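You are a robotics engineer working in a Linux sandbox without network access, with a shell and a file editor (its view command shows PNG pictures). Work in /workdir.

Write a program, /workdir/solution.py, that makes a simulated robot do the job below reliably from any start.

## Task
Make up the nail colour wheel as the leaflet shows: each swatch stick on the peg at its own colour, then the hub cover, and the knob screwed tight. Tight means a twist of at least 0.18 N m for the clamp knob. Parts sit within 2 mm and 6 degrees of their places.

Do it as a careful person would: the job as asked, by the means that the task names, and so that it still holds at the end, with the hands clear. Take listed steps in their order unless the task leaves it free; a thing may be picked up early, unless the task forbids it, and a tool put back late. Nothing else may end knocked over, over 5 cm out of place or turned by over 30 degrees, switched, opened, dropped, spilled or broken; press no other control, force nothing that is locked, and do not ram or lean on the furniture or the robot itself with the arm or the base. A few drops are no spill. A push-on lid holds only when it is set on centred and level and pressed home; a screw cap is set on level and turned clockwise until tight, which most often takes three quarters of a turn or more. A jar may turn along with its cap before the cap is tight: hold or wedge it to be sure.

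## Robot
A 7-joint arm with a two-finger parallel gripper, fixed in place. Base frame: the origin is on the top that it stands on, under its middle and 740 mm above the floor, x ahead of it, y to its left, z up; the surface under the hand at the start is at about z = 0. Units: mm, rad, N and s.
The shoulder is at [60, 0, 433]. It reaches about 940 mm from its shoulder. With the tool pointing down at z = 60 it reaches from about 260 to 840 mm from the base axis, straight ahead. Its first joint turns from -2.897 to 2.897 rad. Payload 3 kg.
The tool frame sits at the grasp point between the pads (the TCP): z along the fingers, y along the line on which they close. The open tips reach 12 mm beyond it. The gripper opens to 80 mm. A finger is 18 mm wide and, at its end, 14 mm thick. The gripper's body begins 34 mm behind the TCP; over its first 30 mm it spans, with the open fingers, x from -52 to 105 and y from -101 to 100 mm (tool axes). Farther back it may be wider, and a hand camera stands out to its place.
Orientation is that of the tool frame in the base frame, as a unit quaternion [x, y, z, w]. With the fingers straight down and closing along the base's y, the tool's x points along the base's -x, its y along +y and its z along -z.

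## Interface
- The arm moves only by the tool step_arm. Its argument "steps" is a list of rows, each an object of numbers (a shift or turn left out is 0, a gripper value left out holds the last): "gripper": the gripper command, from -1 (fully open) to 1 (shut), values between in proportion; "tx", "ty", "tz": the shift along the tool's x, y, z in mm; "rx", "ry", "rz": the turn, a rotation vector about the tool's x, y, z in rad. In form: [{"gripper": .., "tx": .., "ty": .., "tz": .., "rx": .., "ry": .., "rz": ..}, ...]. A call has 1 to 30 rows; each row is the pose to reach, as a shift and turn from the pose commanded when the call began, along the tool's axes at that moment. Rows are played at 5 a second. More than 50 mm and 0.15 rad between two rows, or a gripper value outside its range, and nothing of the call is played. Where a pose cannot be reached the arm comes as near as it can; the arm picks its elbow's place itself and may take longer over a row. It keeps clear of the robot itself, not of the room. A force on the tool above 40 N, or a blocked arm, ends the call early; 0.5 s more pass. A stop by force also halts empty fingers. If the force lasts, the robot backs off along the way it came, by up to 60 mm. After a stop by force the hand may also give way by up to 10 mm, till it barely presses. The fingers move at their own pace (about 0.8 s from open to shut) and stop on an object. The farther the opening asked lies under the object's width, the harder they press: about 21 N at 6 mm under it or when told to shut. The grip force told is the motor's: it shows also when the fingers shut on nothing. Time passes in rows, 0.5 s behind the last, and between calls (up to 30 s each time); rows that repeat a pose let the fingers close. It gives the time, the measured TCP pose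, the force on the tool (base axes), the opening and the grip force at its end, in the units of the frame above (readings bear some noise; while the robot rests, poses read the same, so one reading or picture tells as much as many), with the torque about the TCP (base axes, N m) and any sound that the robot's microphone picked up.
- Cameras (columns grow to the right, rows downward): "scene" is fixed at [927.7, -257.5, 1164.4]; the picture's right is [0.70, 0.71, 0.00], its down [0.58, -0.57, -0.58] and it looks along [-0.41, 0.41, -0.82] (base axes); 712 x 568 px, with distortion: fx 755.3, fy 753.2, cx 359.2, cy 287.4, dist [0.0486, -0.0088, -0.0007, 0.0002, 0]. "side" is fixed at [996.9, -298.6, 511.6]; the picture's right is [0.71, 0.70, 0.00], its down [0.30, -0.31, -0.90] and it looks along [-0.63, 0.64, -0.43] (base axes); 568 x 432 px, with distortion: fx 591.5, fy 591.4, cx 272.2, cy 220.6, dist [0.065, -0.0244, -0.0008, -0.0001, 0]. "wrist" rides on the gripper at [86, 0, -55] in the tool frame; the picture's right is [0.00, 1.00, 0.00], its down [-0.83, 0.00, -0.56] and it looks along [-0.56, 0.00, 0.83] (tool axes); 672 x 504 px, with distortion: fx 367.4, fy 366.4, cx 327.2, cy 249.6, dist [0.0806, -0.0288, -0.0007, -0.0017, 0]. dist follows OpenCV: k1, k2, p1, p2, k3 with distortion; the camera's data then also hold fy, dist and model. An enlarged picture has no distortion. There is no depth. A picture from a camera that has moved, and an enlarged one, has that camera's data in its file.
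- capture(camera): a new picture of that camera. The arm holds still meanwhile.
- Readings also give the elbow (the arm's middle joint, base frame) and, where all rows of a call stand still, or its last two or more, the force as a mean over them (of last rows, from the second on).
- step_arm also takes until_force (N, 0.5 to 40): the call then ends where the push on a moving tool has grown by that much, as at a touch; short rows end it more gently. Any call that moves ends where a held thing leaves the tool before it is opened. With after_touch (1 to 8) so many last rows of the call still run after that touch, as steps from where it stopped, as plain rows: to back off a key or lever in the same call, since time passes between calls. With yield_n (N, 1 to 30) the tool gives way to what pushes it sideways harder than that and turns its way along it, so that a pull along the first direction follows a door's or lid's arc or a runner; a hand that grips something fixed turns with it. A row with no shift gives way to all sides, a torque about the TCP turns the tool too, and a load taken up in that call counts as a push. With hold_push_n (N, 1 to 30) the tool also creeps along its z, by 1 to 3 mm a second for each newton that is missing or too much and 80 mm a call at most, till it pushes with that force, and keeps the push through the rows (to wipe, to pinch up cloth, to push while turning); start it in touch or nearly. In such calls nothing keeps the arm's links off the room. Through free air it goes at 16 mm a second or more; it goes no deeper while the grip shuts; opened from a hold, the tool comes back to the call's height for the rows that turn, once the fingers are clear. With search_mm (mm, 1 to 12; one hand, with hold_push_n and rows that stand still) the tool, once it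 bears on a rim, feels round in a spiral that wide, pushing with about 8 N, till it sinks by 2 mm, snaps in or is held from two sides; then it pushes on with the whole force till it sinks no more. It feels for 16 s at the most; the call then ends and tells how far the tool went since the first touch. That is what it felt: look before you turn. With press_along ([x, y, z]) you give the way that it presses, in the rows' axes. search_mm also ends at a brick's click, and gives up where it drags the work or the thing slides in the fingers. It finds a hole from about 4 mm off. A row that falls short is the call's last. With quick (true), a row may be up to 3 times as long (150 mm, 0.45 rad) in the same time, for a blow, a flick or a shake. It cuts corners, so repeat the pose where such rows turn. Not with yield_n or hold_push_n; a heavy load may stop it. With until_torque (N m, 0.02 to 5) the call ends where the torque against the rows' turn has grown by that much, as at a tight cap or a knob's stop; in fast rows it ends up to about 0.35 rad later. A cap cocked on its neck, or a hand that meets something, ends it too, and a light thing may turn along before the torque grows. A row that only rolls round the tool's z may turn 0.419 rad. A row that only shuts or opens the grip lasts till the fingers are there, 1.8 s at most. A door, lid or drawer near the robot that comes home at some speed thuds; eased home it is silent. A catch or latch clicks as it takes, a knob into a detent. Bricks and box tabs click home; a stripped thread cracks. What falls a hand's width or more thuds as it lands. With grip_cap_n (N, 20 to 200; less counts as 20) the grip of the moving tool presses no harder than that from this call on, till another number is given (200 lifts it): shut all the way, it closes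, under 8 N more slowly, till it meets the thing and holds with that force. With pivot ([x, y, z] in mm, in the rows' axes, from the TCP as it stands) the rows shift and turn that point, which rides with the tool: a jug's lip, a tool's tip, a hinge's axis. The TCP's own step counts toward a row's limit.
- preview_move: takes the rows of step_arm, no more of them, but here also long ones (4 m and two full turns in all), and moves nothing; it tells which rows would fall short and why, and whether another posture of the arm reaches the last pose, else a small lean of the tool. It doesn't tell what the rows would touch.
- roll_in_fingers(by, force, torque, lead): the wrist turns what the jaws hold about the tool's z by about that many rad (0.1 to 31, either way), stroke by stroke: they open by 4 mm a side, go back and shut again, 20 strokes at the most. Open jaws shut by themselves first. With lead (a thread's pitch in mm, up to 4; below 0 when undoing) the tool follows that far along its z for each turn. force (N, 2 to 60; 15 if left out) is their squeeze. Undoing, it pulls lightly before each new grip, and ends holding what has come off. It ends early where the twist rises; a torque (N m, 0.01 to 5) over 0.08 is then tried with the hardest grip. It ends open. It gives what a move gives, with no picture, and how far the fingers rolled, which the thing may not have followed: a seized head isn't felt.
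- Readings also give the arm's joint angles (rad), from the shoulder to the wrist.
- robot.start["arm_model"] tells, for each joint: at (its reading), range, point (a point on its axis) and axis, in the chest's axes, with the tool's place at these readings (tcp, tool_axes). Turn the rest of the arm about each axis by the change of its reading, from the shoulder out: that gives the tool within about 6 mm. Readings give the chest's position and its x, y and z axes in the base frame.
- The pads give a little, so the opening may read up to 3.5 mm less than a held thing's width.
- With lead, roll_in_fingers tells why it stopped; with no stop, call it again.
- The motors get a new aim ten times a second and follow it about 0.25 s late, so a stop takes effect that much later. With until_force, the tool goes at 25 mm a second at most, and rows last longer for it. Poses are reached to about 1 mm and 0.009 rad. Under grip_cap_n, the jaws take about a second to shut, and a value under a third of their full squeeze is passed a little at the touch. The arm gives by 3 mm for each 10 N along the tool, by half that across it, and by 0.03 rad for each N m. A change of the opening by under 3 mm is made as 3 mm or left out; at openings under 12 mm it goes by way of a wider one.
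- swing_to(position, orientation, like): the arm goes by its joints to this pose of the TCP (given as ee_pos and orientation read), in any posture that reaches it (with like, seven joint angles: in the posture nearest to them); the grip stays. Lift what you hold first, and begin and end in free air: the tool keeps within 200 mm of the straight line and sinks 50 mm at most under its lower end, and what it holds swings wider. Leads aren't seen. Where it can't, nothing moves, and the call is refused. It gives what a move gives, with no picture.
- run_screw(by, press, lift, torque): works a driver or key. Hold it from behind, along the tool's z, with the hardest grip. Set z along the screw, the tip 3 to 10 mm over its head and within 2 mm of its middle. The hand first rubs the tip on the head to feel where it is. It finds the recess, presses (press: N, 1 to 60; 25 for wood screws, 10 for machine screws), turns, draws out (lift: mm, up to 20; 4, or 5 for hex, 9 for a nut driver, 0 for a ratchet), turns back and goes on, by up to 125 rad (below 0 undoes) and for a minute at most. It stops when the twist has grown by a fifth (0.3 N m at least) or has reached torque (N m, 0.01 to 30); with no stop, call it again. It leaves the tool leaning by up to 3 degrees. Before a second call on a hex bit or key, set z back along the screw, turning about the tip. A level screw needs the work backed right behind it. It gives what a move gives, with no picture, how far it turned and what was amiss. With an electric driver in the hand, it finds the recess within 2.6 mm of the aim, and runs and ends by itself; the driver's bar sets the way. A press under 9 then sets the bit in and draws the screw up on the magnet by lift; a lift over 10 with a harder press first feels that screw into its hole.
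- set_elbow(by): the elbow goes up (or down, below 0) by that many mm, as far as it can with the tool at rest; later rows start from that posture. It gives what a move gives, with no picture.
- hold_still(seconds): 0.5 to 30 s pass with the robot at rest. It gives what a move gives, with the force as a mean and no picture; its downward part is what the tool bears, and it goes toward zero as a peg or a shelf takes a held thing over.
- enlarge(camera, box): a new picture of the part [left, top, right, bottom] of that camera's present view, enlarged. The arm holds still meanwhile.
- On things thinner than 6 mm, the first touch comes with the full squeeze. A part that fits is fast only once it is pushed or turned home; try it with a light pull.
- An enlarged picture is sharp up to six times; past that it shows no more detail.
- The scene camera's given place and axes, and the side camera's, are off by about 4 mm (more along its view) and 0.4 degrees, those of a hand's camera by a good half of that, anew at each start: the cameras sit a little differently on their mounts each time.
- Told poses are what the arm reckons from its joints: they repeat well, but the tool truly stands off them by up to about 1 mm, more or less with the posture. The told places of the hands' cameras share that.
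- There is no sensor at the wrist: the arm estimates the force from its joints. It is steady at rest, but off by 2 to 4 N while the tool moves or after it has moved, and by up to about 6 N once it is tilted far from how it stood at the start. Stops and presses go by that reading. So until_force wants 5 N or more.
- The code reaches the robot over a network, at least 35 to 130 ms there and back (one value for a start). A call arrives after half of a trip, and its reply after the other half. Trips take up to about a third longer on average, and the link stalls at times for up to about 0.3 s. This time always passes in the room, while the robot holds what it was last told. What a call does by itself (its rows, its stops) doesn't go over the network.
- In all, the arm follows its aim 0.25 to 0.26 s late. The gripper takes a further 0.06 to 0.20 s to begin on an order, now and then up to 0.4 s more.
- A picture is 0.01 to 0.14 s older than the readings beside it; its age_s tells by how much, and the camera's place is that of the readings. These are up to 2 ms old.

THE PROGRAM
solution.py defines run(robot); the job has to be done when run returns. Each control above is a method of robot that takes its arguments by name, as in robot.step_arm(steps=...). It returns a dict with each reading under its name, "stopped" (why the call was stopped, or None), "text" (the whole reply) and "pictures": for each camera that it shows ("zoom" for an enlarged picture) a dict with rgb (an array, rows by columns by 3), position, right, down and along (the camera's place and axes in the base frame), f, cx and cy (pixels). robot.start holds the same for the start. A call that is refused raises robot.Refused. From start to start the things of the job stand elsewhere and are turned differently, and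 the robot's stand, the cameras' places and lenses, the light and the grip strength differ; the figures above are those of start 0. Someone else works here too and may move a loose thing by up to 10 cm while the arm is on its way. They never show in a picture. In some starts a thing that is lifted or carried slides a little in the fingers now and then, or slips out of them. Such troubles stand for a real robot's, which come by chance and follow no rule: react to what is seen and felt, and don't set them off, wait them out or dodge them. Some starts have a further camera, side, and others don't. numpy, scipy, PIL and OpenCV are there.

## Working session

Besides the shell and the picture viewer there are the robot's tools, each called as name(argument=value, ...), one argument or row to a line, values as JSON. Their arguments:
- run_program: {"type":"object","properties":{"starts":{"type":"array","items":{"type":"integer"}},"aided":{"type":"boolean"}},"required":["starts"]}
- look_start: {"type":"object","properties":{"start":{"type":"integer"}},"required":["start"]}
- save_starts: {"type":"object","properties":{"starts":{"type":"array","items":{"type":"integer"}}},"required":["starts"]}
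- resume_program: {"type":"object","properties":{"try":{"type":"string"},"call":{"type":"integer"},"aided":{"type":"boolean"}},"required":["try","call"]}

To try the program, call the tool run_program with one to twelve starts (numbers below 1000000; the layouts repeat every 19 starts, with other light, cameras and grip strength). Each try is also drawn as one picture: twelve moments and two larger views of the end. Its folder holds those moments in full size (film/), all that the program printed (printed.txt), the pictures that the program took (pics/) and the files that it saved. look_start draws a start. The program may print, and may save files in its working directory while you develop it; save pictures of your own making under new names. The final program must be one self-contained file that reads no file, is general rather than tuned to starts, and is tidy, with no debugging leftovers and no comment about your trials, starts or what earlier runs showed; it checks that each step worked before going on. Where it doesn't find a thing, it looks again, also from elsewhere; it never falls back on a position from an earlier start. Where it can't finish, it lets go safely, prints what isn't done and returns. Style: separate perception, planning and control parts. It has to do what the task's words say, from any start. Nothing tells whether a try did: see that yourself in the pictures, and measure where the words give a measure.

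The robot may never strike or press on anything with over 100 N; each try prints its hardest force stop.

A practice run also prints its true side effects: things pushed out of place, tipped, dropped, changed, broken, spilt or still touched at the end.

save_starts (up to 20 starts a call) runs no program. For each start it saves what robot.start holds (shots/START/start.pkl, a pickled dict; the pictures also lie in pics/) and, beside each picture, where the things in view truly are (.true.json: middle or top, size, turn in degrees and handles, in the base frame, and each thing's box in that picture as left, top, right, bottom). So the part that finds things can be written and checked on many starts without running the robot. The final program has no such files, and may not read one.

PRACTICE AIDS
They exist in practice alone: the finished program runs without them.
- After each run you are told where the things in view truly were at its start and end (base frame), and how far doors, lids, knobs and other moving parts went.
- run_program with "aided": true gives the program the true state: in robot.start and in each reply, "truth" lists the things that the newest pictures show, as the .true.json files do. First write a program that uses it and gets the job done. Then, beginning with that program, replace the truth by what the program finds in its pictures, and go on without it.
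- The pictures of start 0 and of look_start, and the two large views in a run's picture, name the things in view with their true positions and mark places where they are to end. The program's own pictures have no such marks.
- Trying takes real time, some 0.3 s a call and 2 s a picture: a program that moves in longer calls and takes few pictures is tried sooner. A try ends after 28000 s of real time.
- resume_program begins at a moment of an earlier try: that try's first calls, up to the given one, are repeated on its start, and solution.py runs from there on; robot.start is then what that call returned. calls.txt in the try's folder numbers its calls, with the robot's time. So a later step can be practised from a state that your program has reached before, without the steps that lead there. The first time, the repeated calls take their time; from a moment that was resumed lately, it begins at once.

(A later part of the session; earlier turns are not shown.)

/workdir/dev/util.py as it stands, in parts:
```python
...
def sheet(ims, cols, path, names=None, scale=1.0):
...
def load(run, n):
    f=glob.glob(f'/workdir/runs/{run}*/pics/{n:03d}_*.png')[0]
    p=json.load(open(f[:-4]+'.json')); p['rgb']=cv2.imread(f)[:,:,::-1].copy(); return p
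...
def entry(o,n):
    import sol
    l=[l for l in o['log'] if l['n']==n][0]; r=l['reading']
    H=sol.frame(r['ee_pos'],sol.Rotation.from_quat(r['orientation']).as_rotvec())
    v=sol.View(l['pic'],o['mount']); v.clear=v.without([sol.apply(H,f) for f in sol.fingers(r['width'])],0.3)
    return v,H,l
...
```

run_program(
  starts=[13],
  aided=true,
)

```text
start 13: the program ran to its end; ended at 527 s after 288 calls; force stops 0; side effects: none; picture: runs/011_start13/film.png
truly, at the start (base frame, mm): colour wheel base middle [453.0, 334.0, 30.0], turned 177.0 degrees; swatch stick middle [206.0, 241.0, 34.0], turned 174.0 degrees; swatch stick middle [630.0, 305.0, 34.0], turned 1.0 degrees; swatch stick middle [217.0, 355.0, 34.0], turned 174.0 degrees; swatch stick middle [203.0, 204.0, 34.0], turned 174.0 degrees; swatch stick middle [629.0, 381.0, 34.0], turned 1.0 degrees; swatch stick middle [631.0, 229.0, 34.0], turned 1.0 degrees; swatch stick middle [214.0, 317.0, 34.0], turned 174.0 degrees; swatch stick middle [632.0, 191.0, 34.0], turned 1.0 degrees; swatch stick middle [221.0, 393.0, 34.0], turned 174.0 degrees; swatch stick middle [629.0, 343.0, 34.0], turned 1.0 degrees; swatch stick middle [210.0, 279.0, 34.0], turned 174.0 degrees; swatch stick middle [630.0, 267.0, 34.0], turned 1.0 degrees; hub cover middle [97.0, 309.0, 31.0], turned 174.0 degrees; clamp knob middle [746.0, 268.0, 31.0], turned -179.0 degrees; colour wheel leaflet middle [402.0, 564.0, 133.0], turned 0.0 degrees
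truly, at the end (base frame, mm): colour wheel base middle [447.0, 330.0, 30.0], turned 177.0 degrees; swatch stick middle [443.0, 260.0, 24.0], turned -93.0 degrees; swatch stick middle [408.0, 270.0, 26.0], turned -123.0 degrees; swatch stick middle [385.0, 298.0, 24.0], turned -152.0 degrees; swatch stick middle [377.0, 333.0, 24.0], turned 177.0 degrees; swatch stick middle [388.0, 367.0, 24.0], turned 148.0 degrees; swatch stick middle [415.0, 392.0, 24.0], turned 118.0 degrees; swatch stick middle [450.0, 400.0, 24.0], turned 88.0 degrees; swatch stick middle [484.0, 389.0, 24.0], turned 58.0 degrees; swatch stick middle [509.0, 362.0, 24.0], turned 27.0 degrees; swatch stick middle [517.0, 327.0, 24.0], turned -2.0 degrees; swatch stick middle [506.0, 293.0, 24.0], turned -33.0 degrees; swatch stick middle [479.0, 268.0, 24.0], turned -63.0 degrees; hub cover middle [97.0, 309.0, 31.0], turned 174.0 degrees; clamp knob middle [746.0, 268.0, 31.0], turned -179.0 degrees; colour wheel parts board middle [683.0, 287.0, 16.0], turned 1.0 degrees
9.4 stopped=stopped in row 5: it sank and bears again, or is held from two sides;   | 
  search  stick at [ 0.08  4.9  -0.04] [ 0.  -0.6  0.7] [-1.3, 0.2, 0.4] 426.7
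  seated [0.61 0.28 0.32] [ 0.  -0.3 -0.2] q=0.25 end:0.00 hole:0.64 nail:0.30 root:0.40 side:0.00 [233.0, 205.0, 620.0]
black 234
  held change [0.02 0.05 0.5 ] [-0.2 -0.6 -0. ] 1.0 wheel change [-0.47 -0.05  0.17] [ 0.   0.  -0.2] 0.19
   [245 445s step_arm] [511.8, 327.6, 34.8] F=[-1.6, 0.4, 0.3] T=[-0.03, -0.17, -0.05] w=9.4 stopped=stopped in row 6: the force on the tool changed by as much as was aske  | 
  test 0 0 12 False stick at [0.84 0.88 6.39] [ 0.1 -0.2 -0. ]
   [246 450s step_arm] [510.3, 331.2, 28.6] F=[-2.0, 0.3, -0.3] T=[-0.02, -0.18, 0.17] w=9.4 stopped=stopped in row 5: it sank and bears again, or is held from two sides;   | 
  search  stick at [-0.78  4.   -0.05] [ 0.1 -0.7  0.8] [-2.0, 0.3, -0.3] 450.5
  seated [ 0.7  -0.22  0.21] [-0.   0.3  0. ] q=0.20 end:0.60 hole:0.21 nail:0.22 root:0.20 side:0.03 [229.1, 206.0, 622.0]
grey 250
  held change [ 0.75  0.08 -0.25] [-0.2 -0.3  0.1] 1.0 wheel change [-0.88  0.2   0.04] [ 0.   0.  -0.5] 0.13
   [265 483s step_arm] [500.9, 298.4, 35.0] F=[-1.2, -0.5, -0.4] T=[-0.05, -0.11, 0.02] w=9.4 stopped=stopped in row 6: the force on the tool changed by as much as was aske  | 
  test 0 0 12 False stick at [0.44 0.26 6.33] [ 0.   0.2 -0.2]
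   [266 487s step_arm] [500.4, 301.8, 29.1] F=[-3.2, -0.4, -0.3] T=[0.03, -0.24, -0.03] w=9.4 stopped=stopped in row 5: it sank and bears again, or is held from two sides;   | 
  search  stick at [-1.78  2.06  0.22] [ 0.3 -0.2  1.5] [-3.2, -0.4, -0.3] 487.2
  seated [-0.03  0.14  0.22] [-0.  -0.4  0.3] q=0.29 end:1.00 hole:0.43 nail:0.30 root:0.00 side:0.03 [226.0, 200.0, 631.0]
white 270
  held change [ 0.65 -0.03 -0.9 ] [-0.1 -0.4  0. ] 1.0 wheel change [-0.01  0.4  -0.31] [-0.   0.1  0.1] 0.28
   [283 510s step_arm] [479.4, 277.7, 36.5] F=[0.1, -0.4, 0.3] T=[0.11, -0.07, 0.11] w=9.4 stopped=stopped in row 6: the force on the tool changed by as much as was aske  | 
  test 0 0 12 False stick at [-0.25  1.    6.35] [0.5 0.3 0.3]
   [284 523s step_arm] [474.0, 277.2, 30.1] F=[-0.6, -0.6, 0.4] T=[-0.04, -0.16, 0.1] w=9.4 stopped=stopped in row 5: it sank and bears again, or is held from two sides;   | 
  search  stick at [-2.19 -3.83 -0.29] [ 0.6 -0.2 -0.1] [-0.6, -0.6, 0.4] 523.2
  seated [ 0.11  0.58 -0.04] [-0.   0.8  0.2] q=0.26 end:0.60 hole:0.21 nail:0.17 root:0.60 side:0.09 [225.9, 183.0, 647.0]
```

```bash
cd /workdir && cut -c1-230 runs/011_start13/printed.txt | sed 's/stopped=stopped in row/S/; s/the force on the tool changed by as much as was aske/force/; s/it sank and bears again, or is held from two sides;/sank/' | head -120
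```

```text
red 30
  held change [0.65 0.91 0.46] [-0.3 -0.3 -0.4] 0.7777777777777778 wheel change [-0.18  0.14  0.03] [-0.  -0.2  0. ] 0.74
  test 0.7 0 12 True stick at [0.52 0.14 0.33] [-0.3 -0.  -0.1]
  held change [-0.63 -0.16  0.47] [-0.1  0.2 -0.2] 0.0 wheel change [ 0.18 -0.03  0.02] [ 0.  -0.1 -0. ] 0.82
   [49 109s step_arm] [451.6, 274.0, 34.5] F=[1.6, 0.9, -1.2] T=[-0.16, 0.18, 0.0] w=9.4 S 6: force  | 
  test 0 0.7 12 False stick at [-0.36  0.7   5.33] [-0.1  0.3  0.2]
   [50 112s step_arm] [451.0, 274.2, 28.6] F=[0.0, 0.5, 0.0] T=[-0.11, 0.07, 0.14] w=9.4 S 5: sank   | 
  search  stick at [-0.53  0.25 -0.81] [-0.3 -0.2 -0.1] [0.0, 0.5, 0.0] 111.7
  held change [0.49 0.3  0.49] [-0.3  0.2 -0.1] 0.8888888888888888 wheel change [ 0.19  0.07 -0.06] [ 0. -0. -0.] 0.77
  test 1.1 0 12 True stick at [ 0.42 -0.01  0.26] [-0.3 -0.2 -0.1]
  held change [-0.3  -0.19  0.47] [-0.3  0.1  0. ] 0.2 wheel change [ 0.86 -0.14 -0.01] [-0.  -0.  -0.1] 0.82
   [58 121s step_arm] [450.9, 273.6, 33.2] F=[-1.4, -0.6, 0.1] T=[0.0, -0.18, 0.06] w=9.4 S 6: force  | 
  test -1.1 0 12 False stick at [-0.74  0.43  4.81] [-0.   0.2 -0.1]
   [59 128s step_arm] [448.8, 272.9, 27.8] F=[-1.0, 0.4, 0.7] T=[-0.13, -0.14, 0.06] w=9.4 S 5: sank   | 
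  search  stick at [ 0.08 -1.27 -1.12] [-0.1 -0.8 -0.8] [-1.0, 0.4, 0.7] 127.5
  held change [0.1  0.11 0.9 ] [-0.3  1.1 -0.1] 1.0 wheel change [ 0.65 -0.8  -0.08] [-0.  -0.  -0.5] 0.77
  test 0 0 12 True stick at [0.32 0.07 0.62] [ 0.   0.2 -0. ]
  seated [0.38 0.18 0.92] [0.  1.4 0.2] q=0.66 end:0.00 hole:0.43 nail:0.57 root:1.00 side:1.00 [149.0, 249.0, 624.9]
orange 67
  held change [-0.46  0.86  0.07] [-0.1  0.1 -0.2] 0.0 wheel change [0.38 0.06 0.08] [-0.  0. -0.] 0.77
  test 0 1.1 12 True stick at [0.26 0.27 1.2 ] [-0.2 -0.  -0. ]
  held change [-0.75 -0.03  0.7 ] [0.  0.7 0. ] 0.8 wheel change [ 0.1  -0.16  0.09] [-0.  0.  0.] 0.86
  test 2 0 8 True stick at [ 1.09 -0.06  2.63] [-0.1  0.5  0.1]
  held change [-0.64  0.21 -0.4 ] [ 0.2 -1.4  0.2] 0.0 wheel change [ 0.06 -0.16  0.  ] [ 0. -0. -0.] 0.85
   [89 171s step_arm] [418.6, 279.5, 31.9] F=[-1.3, 1.5, 0.3] T=[-0.15, -0.12, 0.18] w=9.4 S 6: force  | 
  test 0 2.0 8 False stick at [0.26 0.95 2.52] [ 0.3 -0.3  0.2]
   [90 176s step_arm] [417.8, 278.4, 31.5] F=[-0.5, -0.4, 0.8] T=[-0.03, -0.03, 0.04] w=9.4 S 5: sank   | 
  search  stick at [1.61 0.63 2.17] [ 0.6 -0.2  0.7] [-0.5, -0.4, 0.8] 176.3
  held change [-0.21  0.2  -0.32] [ 0.   0.3 -0.3] 0.0 wheel change [ 0.88  0.52 -0.18] [0.  0.  0.5] 0.81
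  test 0 0 12 True stick at [ 0.12 -0.26  2.25] [ 0.2  0.  -0. ]
  seated [ 0.55 -0.55  0.66] [-0.1  0.9 -0.4] q=0.37 end:0.00 hole:0.21 nail:0.30 root:0.00 side:0.82 [312.9, 21.0, 638.0]
yellow 98
  held change [-0.81  0.72  0.41] [-0.1  0.1 -0.2] 0.6 wheel change [ 0.06 -0.6  -0.17] [-0.1  0.1 -0.1] 0.75
   [111 205s step_arm] [400.4, 304.5, 35.9] F=[-1.6, -1.4, 0.3] T=[0.06, -0.22, 0.08] w=9.4 S 5: force  | 
  test -2 0 8 False stick at [-2.16 -0.3   6.63] [0.2 0.3 0.1]
   [112 212s step_arm] [399.3, 304.0, 28.8] F=[-0.9, 0.3, 1.2] T=[-0.02, -0.05, 0.07] w=9.4 S 5: sank   | 
  search  stick at [-0.91 -0.45 -1.06] [-0.  -0.8  0.3] [-0.9, 0.3, 1.2] 211.7
  held change [0.92 0.25 1.22] [-0.1  1.  -0.4] 1.0 wheel change [ 0.51 -0.58  0.11] [-0. -0.  0.] 0.81
   [116 217s step_arm] [398.6, 305.3, 34.2] F=[-0.2, -1.0, 1.3] T=[0.08, -0.01, 0.14] w=9.4 S 6: force  | 
  test 0 -2.5 15 False stick at [-0.71 -1.92  5.54] [0.1 0.4 0.1]
   [117 225s step_arm] [399.1, 302.7, 28.0] F=[-1.8, -2.2, 0.3] T=[0.2, -0.16, 0.07] w=9.4 S 5: sank   | 
  search  stick at [ 0.05  0.37 -1.11] [-0.1 -0.5  0.5] [-1.8, -2.2, 0.3] 225.4
  held change [-0.21 -0.2   1.15] [0.4 0.6 0.2] 0.8 wheel change [0.38 0.19 0.04] [0.  0.  0.3] 0.86
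  test 0 0 12 True stick at [0.08 0.33 0.32] [ 0.  -0.1 -0. ]
  seated [ 0.99  0.58 -0.7 ] [0.  0.3 0.2] q=0.74 end:0.00 hole:0.50 nail:1.00 root:1.00 side:0.85 [267.0, 110.0, 661.1]
green 125
  held change [-0.1   0.21  0.71] [-0.4 -0.4 -0.3] 1.0 wheel change [ 0.06 -0.05  0.08] [-0.   0.1  0. ] 0.76
  test 0 0 12 True stick at [-0.23 -0.03  0.55] [0.1 0.1 0.1]
  seated [ 0.54  0.17 -0.03] [-0.   0.8  0.1] q=0.80 end:0.00 hole:0.57 nail:1.00 root:1.00 side:1.00 [270.0, 115.9, 655.0]
teal 140
  held change [-1.03  0.14 -0.18] [-0.1  0.  -0.2] 0.6 wheel change [-0.07 -0.29 -0.32] [0. 0. 0.] 0.76
  test 0 0 12 True stick at [-0.3   0.29  0.78] [0.1 0.  0.1]
  seated [0.26 0.47 0.63] [-0.1  0.8 -0.2] q=0.80 end:0.00 hole:0.64 nail:0.96 root:1.00 side:1.00 [264.1, 137.9, 647.9]
blue 159
  held change [-1.62  0.07  0.07] [-0.   0.4 -0.3] 0.6 wheel change [-0.05 -0.03  0.12] [-0.   0.1  0. ] 0.84
  test 0 0 12 False stick at [-0.44 -0.29  3.04] [ 0.   0.3 -0.1]
  search  stick at [ 1.94  0.34 -1.41] [ 0.1 -0.7  2.8] [-3.9, -0.6, 5.1] 326.5
  seated [0.66 1.24 0.07] [-0.1  0.6 -0.7] q=0.31 end:0.00 hole:0.36 nail:0.30 root:0.40 side:0.35 [264.1, 151.1, 637.9]
purple 178
  held change [-0.11  0.17  0.24] [-0.1 -0.1 -0.4] 0.6 wheel change [0.31 0.04 0.04] [0.  0.  0.5] 0.14
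   [191 352s step_arm] [454.1, 390.2, 34.7] F=[-0.9, 0.7, -0.4] T=[-0.2, -0.16, 0.01] w=9.4 S 6: force  | 
  test 0 0 12 False stick at [ 0.99 -0.72  6.45] [-0. -0.  0.]
   [192 356s step_arm] [451.3, 391.8, 28.7] F=[1.1, -0.4, 1.7] T=[0.12, -0.09, 0.01] w=9.4 S 5: sank   | 
  search  stick at [2.53 2.02 0.16] [-0.2 -0.6  0.2] [1.1, -0.4, 1.7] 356.4
  seated [-0.04  0.52 -0.  ] [ 0.  -0.6  0.2] q=0.17 end:0.00 hole:0.21 nail:0.30 root:0.40 side:0.00 [237.0, 189.1, 631.0]
pink 196
  held change [ 0.   -0.57 -0.95] [-0.1 -0.2 -0.4] 0.8888888888888888 wheel change [ 0.31 -0.33  0.04] [ 0.   0.  -0.5] 0.14
   [209 381s step_arm] [483.5, 379.3, 36.4] F=[-1.0, 0.0, -0.9] T=[0.0, -0.08, -0.07] w=9.4 S 5: force  | 
  test 0 0 12 False stick at [ 0.15 -0.47  6.1 ] [-0.1 -0.2  0.1]
   [210 391s step_arm] [480.1, 384.1, 31.2] F=[0.0, -0.3, -0.1] T=[-0.05, 0.0, 0.02] w=9.4 S 5: sank   | 
  search  stick at [2.28 4.77 1.53] [-0.4  1.1  0.5] [0.0, -0.3, -0.1] 391.1
  seated [-0.39  0.29 -0.05] [-0.  -0.1 -0.8] q=0.18 end:0.00 hole:0.29 nail:0.48 root:0.00 side:0.00 [254.9, 181.0, 622.9]
brown 214
  held change [ 0.29 -0.55  0.28] [-0.1 -0.3 -0.2] 0.8888888888888888 wheel change [-0.04 -0.33 -0.58] [-0.   0.  -0.2] 0.11
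   [229 421s step_arm] [504.4, 357.9, 35.2] F=[-0.8, 0.8, 0.8] T=[-0.11, -0.09, 0.11] w=9.4 S 6: force  | 
  test 0 0 12 False stick at [1.15 0.66 7.11] [0.1 0.1 0.1]
   [230 427s step_arm] [501.3, 361.4, 28.4] F=[-1.3, 0.2, 0.4] T=[-0.05, -0.02, 0.18] w=9.4 S 5: sank   | 
  search  stick at [ 0.08  4.9  -0.04] [ 0.  -0.6  0.7] [-1.3, 0.2, 0.4] 426.7
  seated [0.61 0.28 0.32] [ 0.  -0.3 -0.2] q=0.25 end:0.00 hole:0.64 nail:0.30 root:0.40 side:0.00 [233.0, 205.0, 620.0]
black 234
  held change [0.02 0.05 0.5 ] [-0.2 -0.6 -0. ] 1.0 wheel change [-0.47 -0.05  0.17] [ 0.   0.  -0.2] 0.19
   [245 445s step_arm] [511.8, 327.6, 34.8] F=[-1.6, 0.4, 0.3] T=[-0.03, -0.17, -0.05] w=9.4 S 6: force  | 
  test 0 0 12 False stick at [0.84 0.88 6.39] [ 0.1 -0.2 -0. ]
   [246 450s step_arm] [510.3, 331.2, 28.6] F=[-2.0, 0.3, -0.3] T=[-0.02, -0.18, 0.17] w=9.4 S 5: sank   | 
  search  stick at [-0.78  4.   -0.05] [ 0.1 -0.7  0.8] [-2.0, 0.3, -0.3] 450.5
  seated [ 0.7  -0.22  0.21] [-0.   0.3  0. ] q=0.20 end:0.60 hole:0.21 nail:0.22 root:0.20 side:0.03 [229.1, 206.0, 622.0]
grey 250
  held change [ 0.75  0.08 -0.25] [-0.2 -0.3  0.1] 1.0 wheel change [-0.88  0.2   0.04] [ 0.   0.  -0.5] 0.13
   [265 483s step_arm] [500.9, 298.4, 35.0] F=[-1.2, -0.5, -0.4] T=[-0.05, -0.11, 0.02] w=9.4 S 6: force  | 
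  test 0 0 12 False stick at [0.44 0.26 6.33] [ 0.   0.2 -0.2]
   [266 487s step_arm] [500.4, 301.8, 29.1] F=[-3.2, -0.4, -0.3] T=[0.03, -0.24, -0.03] w=9.4 S 5: sank   | 
  search  stick at [-1.78  2.06  0.22] [ 0.3 -0.2  1.5] [-3.2, -0.4, -0.3] 487.2
  seated [-0.03  0.14  0.22] [-0.  -0.4  0.3] q=0.29 end:1.00 hole:0.43 nail:0.30 root:0.00 side:0.03 [226.0, 200.0, 631.0]
white 270
  held change [ 0.65 -0.03 -0.9 ] [-0.1 -0.4  0. ] 1.0 wheel change [-0.01  0.4  -0.31] [-0.   0.1  0.1] 0.28
   [283 510s step_arm] [479.4, 277.7, 36.5] F=[0.1, -0.4, 0.3] T=[0.11, -0.07, 0.11] w=9.4 S 6: force  | 
  test 0 0 12 False stick at [-0.25  1.    6.35] [0.5 0.3 0.3]
   [284 523s step_arm] [474.0, 277.2, 30.1] F=[-0.6, -0.6, 0.4] T=[-0.04, -0.16, 0.1] w=9.4 S 5: sank   | 
  search  stick at [-2.19 -3.83 -0.29] [ 0.6 -0.2 -0.1] [-0.6, -0.6, 0.4] 523.2
  seated [ 0.11  0.58 -0.04] [-0.   0.8  0.2] q=0.26 end:0.60 hole:0.21 nail:0.17 root:0.60 side:0.09 [225.9, 183.0, 647.0]
```

View /workdir/runs/011_start13/film.png

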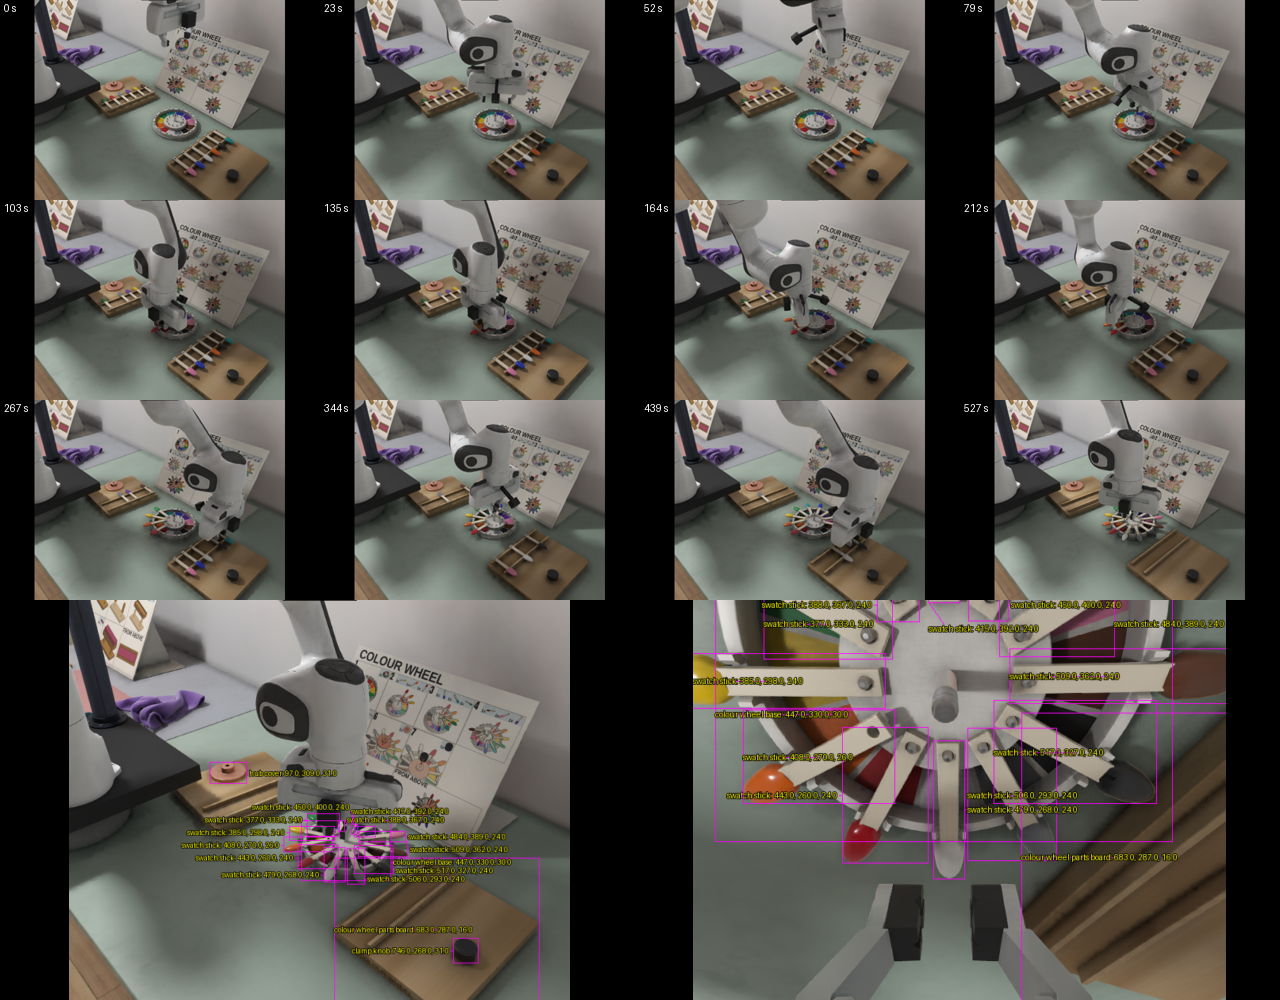

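```bash
cd /workdir && ls runs/011_start13/pics | grep png | tr '\n' ' ' | cut -c1-900; cd dev && python3 - <<'E'
import pickle, numpy as np, cv2, sol
from util import *
o=pickle.load(open('../runs/011_start13/out.pkl','rb'))
ns=[l['n'] for l in o['log']]; print(ns)
ims=[];names=[]
for n in [x for x in ns if 67<x<125][:9]:
    v,H,l=entry(o,n)
    ims.append(np.clip(v.image[0:420,120:540]*1.2,0,255).astype(np.uint8)); names.append(n)
sheet(ims,3,'a.png',names)
E
```

```text
000_scene.png 000_side.png 000_wrist.png 007_wrist.png 012_wrist.png 017_wrist.png 022_wrist.png 025_wrist.png 028_wrist.png 031_wrist.png 034_wrist.png 037_wrist.png 040_wrist.png 047_wrist.png 058_wrist.png 063_wrist.png 069_wrist.png 074_wrist.png 080_wrist.png 087_wrist.png 092_wrist.png 101_wrist.png 106_wrist.png 110_wrist.png 116_wrist.png 122_wrist.png 127_wrist.png 135_wrist.png 141_wrist.png 147_wrist.png 153_wrist.png 158_wrist.png 163_wrist.png 170_wrist.png 175_wrist.png 184_wrist.png 191_wrist.png 196_wrist.png 204_wrist.png 212_wrist.png 216_wrist.png 224_wrist.png 231_wrist.png 236_wrist.png 243_wrist.png 251_wrist.png 256_wrist.png 265_wrist.png 272_wrist.png 276_wrist.png 282_wrist.png 289_wrist.png 295_wrist.png 303_wrist.png 311_wrist.png 315_wrist.png 322_wrist.png 330_wrist.png 
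[6, 10, 14, 18, 20, 22, 24, 26, 28, 30, 35, 43, 47, 52, 56, 61, 67, 71, 79, 83, 87, 92, 98, 102, 109, 114, 119, 125, 129, 134, 140, 145, 153, 159, 164, 171, 178, 182, 189, 196, 200, 207, 214, 219, 227, 234, 238, 243, 250, 255, 263, 270, 274, 281, 288]
```

View /workdir/dev/a.png

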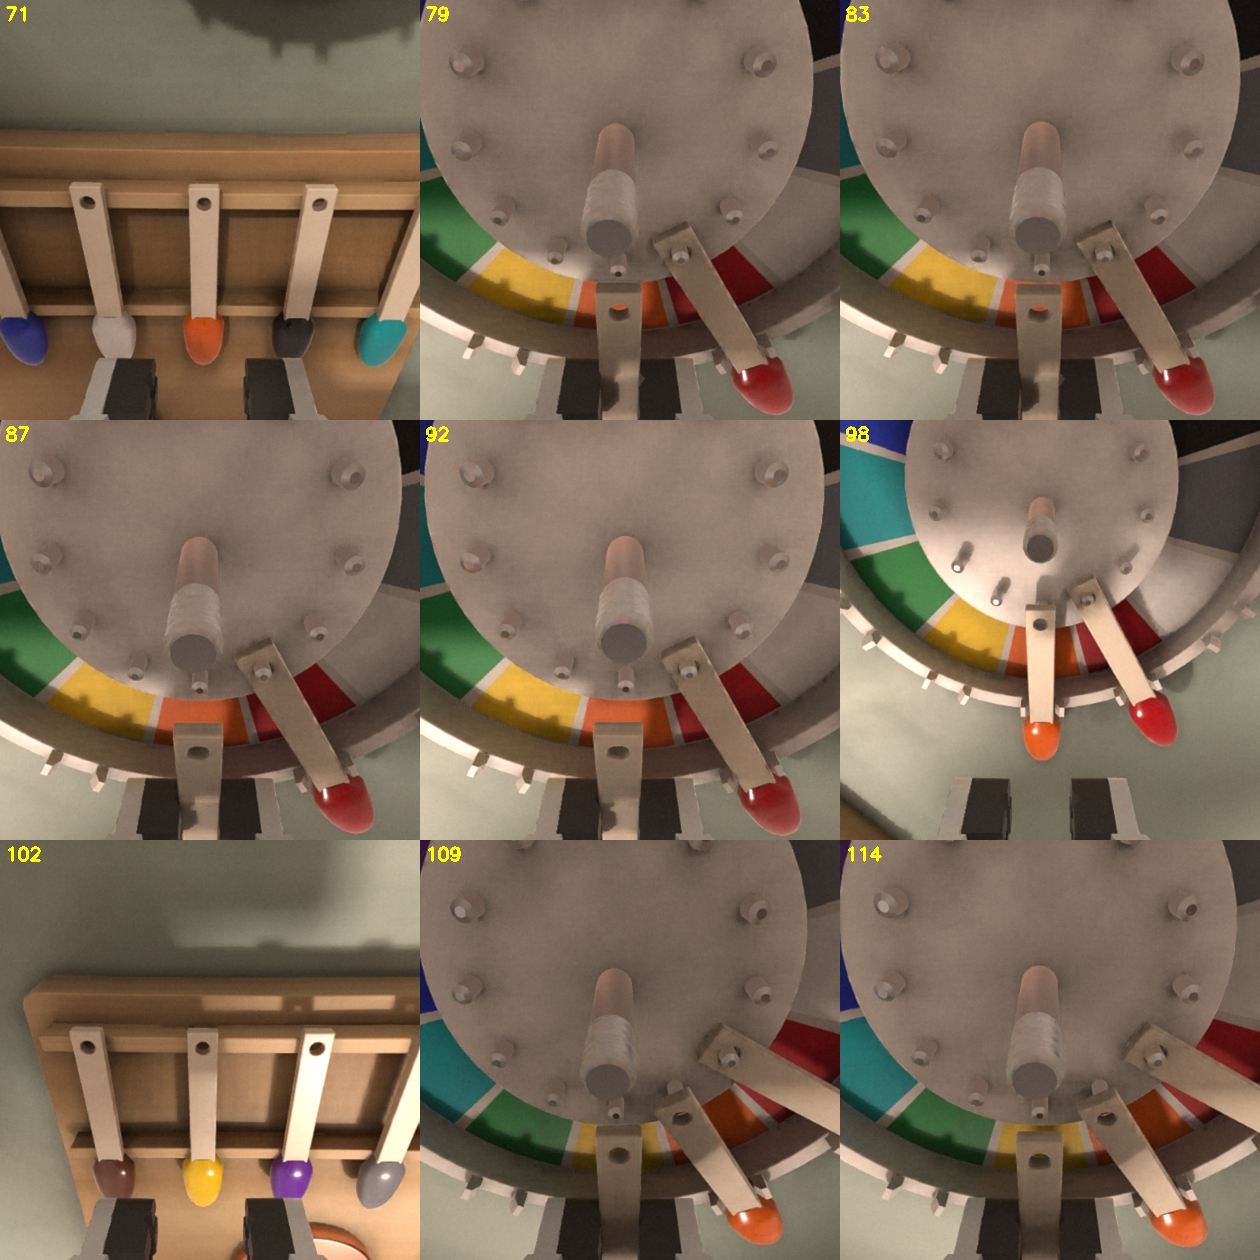

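```bash
cd /workdir/dev && python3 - <<'E'
import pickle, numpy as np, cv2, sol
from util import *
o=pickle.load(open('../runs/011_start13/out.pkl','rb'))
ims=[];names=[]
for n,box in [(98,(270,150,400,350)),(109,(330,200,460,400)),(134,(380,150,510,350)),(79,(255,220,385,420)),(87,(255,220,385,420)),(171,(255,220,385,420))]:
    v,H,l=entry(o,n)
    x0,y0,x1,y1=box
    ims.append(cv2.resize(np.clip(v.image[y0:y1,x0:x1]*1.4,0,255).astype(np.uint8),None,fx=3,fy=3,interpolation=cv2.INTER_CUBIC)); names.append(n)
    print(n,H[:3,3].round(1),[ (t.get('middle'),t.get('size'),t.get('turn_deg',t.get('turn'))) for t in l['truth'] if 'stick' in t['name'] and abs(t['middle'][0]-410)<12 and abs(t['middle'][1]-272)<15])
sheet(ims,3,'a.png',names)
print(l['truth'][0])
E
sed -n '78,100p' ../runs/011_start13/calls.txt | cut -c1-200
```

```text
78 159.2 s step_arm
79 159.2 s capture
80 160.3 s step_arm
81 162.1 s step_arm
82 163.9 s step_arm
83 164.0 s capture
84 165.0 s step_arm
85 166.8 s step_arm
86 168.6 s step_arm
87 168.6 s capture
88 169.6 s step_arm
89 171.3 s step_arm
90 176.3 s step_arm
91 178.1 s step_arm
92 178.1 s capture
93 179.2 s step_arm
94 180.9 s step_arm
95 182.5 s step_arm
96 183.9 s step_arm
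97 185.1 s step_arm
98 185.2 s capture
99 186.8 s step_arm
100 188.1 s set_elbowTraceback (most recent call last):
  File "<stdin>", line 9, in <module>
KeyError: 'middle'
```

View /workdir/dev/a.png

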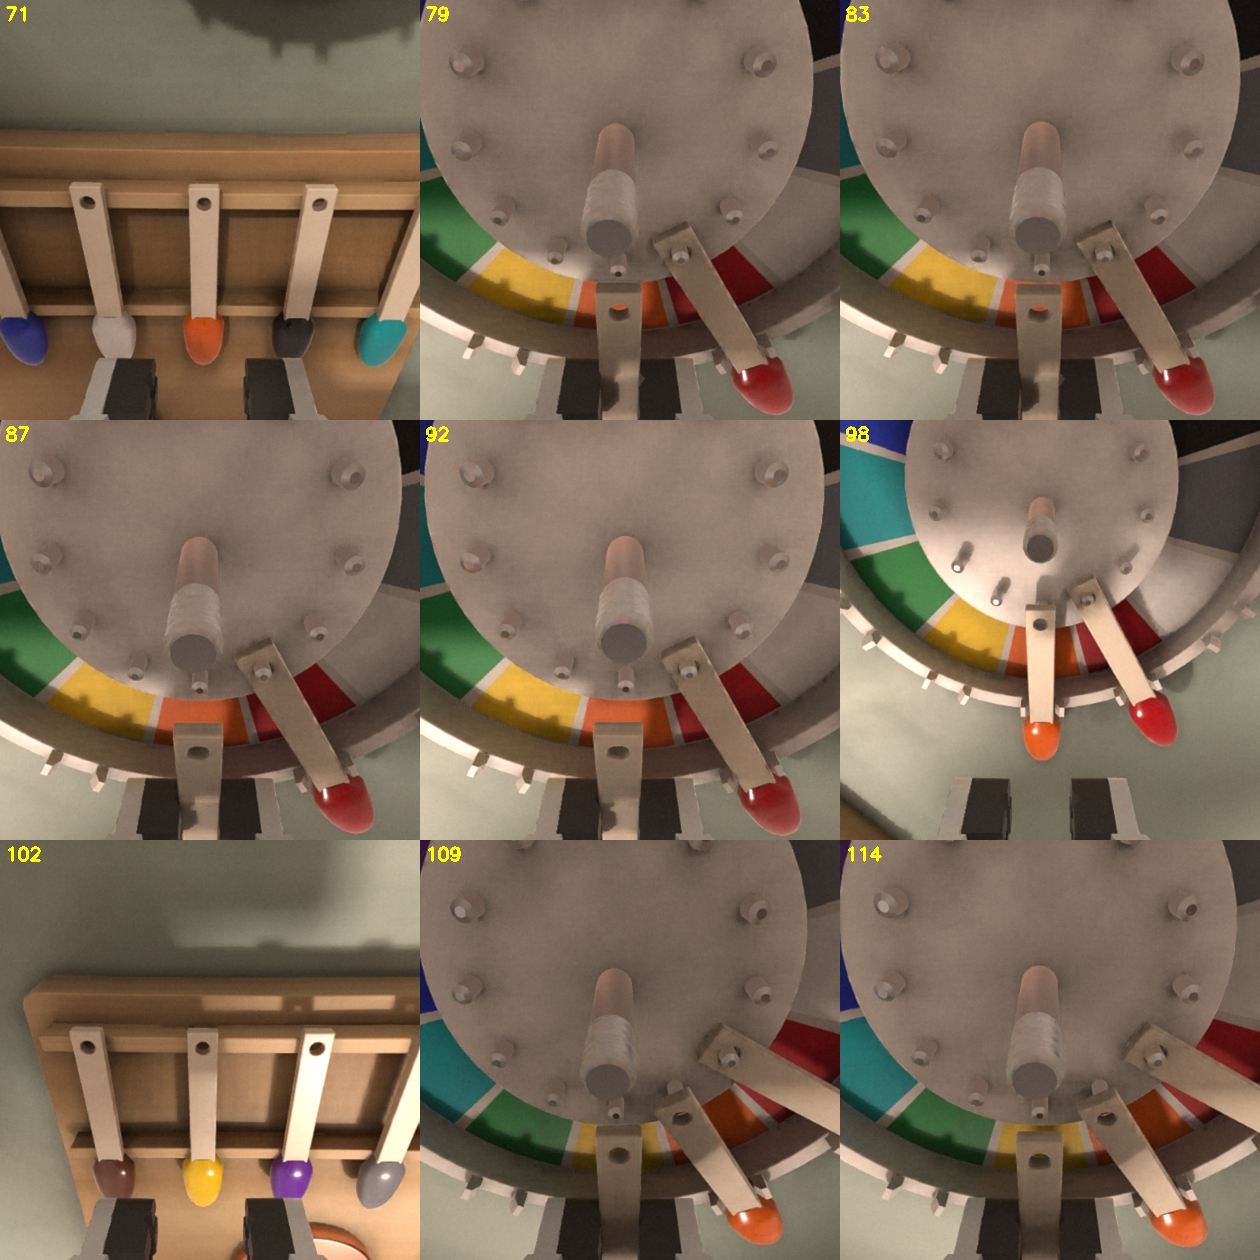

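```bash
cd /workdir/dev && python3 - <<'E'
import pickle, numpy as np, cv2, sol
from util import *
o=pickle.load(open('../runs/011_start13/out.pkl','rb'))
ims=[];names=[]
for n,box in [(98,(270,150,400,350)),(109,(330,200,460,400)),(134,(380,150,510,350)),(79,(255,220,385,420)),(87,(255,220,385,420)),(171,(255,220,385,420))]:
    v,H,l=entry(o,n)
    x0,y0,x1,y1=box
    ims.append(cv2.resize(np.clip(v.image[y0:y1,x0:x1]*1.4,0,255).astype(np.uint8),None,fx=3,fy=3,interpolation=cv2.INTER_CUBIC)); names.append(n)
sheet(ims,3,'a.png',names)
v,H,l=entry(o,109)
for t in l['truth']: print(str(t)[:260])
E
```

```text
{'name': 'colour wheel base', 'centre': [452.0, 331.0, 30.0], 'size': [166.0, 166.0, 60.0], 'yaw': 177.0, 'tilt': 0, 'foot_top_z': [0.0, 60.0]}
{'name': 'swatch stick', 'centre': [449.0, 261.0, 24.0], 'size': [89.0, 18.0, 7.0], 'yaw': -92.0, 'tilt': 0, 'foot_top_z': [21.0, 28.0]}
{'name': 'swatch stick', 'centre': [413.0, 271.0, 26.0], 'size': [89.0, 18.0, 7.0], 'yaw': -122.0, 'tilt': 9, 'foot_top_z': [16.0, 36.0]}
{'name': 'swatch stick', 'centre': [391.0, 298.0, 43.0], 'size': [89.0, 18.0, 7.0], 'yaw': -153.0, 'tilt': 1, 'foot_top_z': [39.0, 46.0]}
{'name': 'swatch stick', 'centre': [203.0, 204.0, 34.0], 'size': [89.0, 18.0, 7.0], 'yaw': 174.0, 'tilt': 0, 'foot_top_z': [31.0, 38.0]}
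{'name': 'swatch stick', 'centre': [629.0, 381.0, 34.0], 'size': [89.0, 18.0, 7.0], 'yaw': 1.0, 'tilt': 0, 'foot_top_z': [31.0, 38.0]}
{'name': 'swatch stick', 'centre': [631.0, 229.0, 34.0], 'size': [89.0, 18.0, 7.0], 'yaw': 1.0, 'tilt': 0, 'foot_top_z': [31.0, 38.0]}
{'name': 'swatch stick', 'centre': [214.0, 317.0, 34.0], 'size': [89.0, 18.0, 7.0], 'yaw': 174.0, 'tilt': 0, 'foot_top_z': [31.0, 38.0]}
{'name': 'swatch stick', 'centre': [632.0, 191.0, 34.0], 'size': [89.0, 18.0, 7.0], 'yaw': 1.0, 'tilt': 0, 'foot_top_z': [31.0, 38.0]}
{'name': 'swatch stick', 'centre': [221.0, 393.0, 34.0], 'size': [89.0, 18.0, 7.0], 'yaw': 174.0, 'tilt': 0, 'foot_top_z': [31.0, 38.0]}
{'name': 'swatch stick', 'centre': [629.0, 343.0, 34.0], 'size': [89.0, 18.0, 7.0], 'yaw': 1.0, 'tilt': 0, 'foot_top_z': [31.0, 38.0]}
{'name': 'swatch stick', 'centre': [210.0, 279.0, 34.0], 'size': [89.0, 18.0, 7.0], 'yaw': 174.0, 'tilt': 0, 'foot_top_z': [31.0, 38.0]}
{'name': 'swatch stick', 'centre': [630.0, 267.0, 34.0], 'size': [89.0, 18.0, 7.0], 'yaw': 1.0, 'tilt': 0, 'foot_top_z': [31.0, 38.0]}
{'name': 'hub cover', 'centre': [97.0, 309.0, 31.0], 'size': [80.0, 80.0, 21.0], 'yaw': 174.0, 'tilt': 0, 'foot_top_z': [20.0, 41.0]}
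{'name': 'clamp knob', 'centre': [746.0, 268.0, 31.0], 'size': [32.0, 32.0, 21.0], 'yaw': -179.0, 'tilt': 0, 'foot_top_z': [20.0, 41.0]}
{'name': 'colour wheel parts board', 'centre': [159.0, 303.0, 16.0], 'size': [210.0, 240.0, 31.0], 'yaw': -6.0, 'tilt': 0, 'foot_top_z': [0.0, 31.0]}
```

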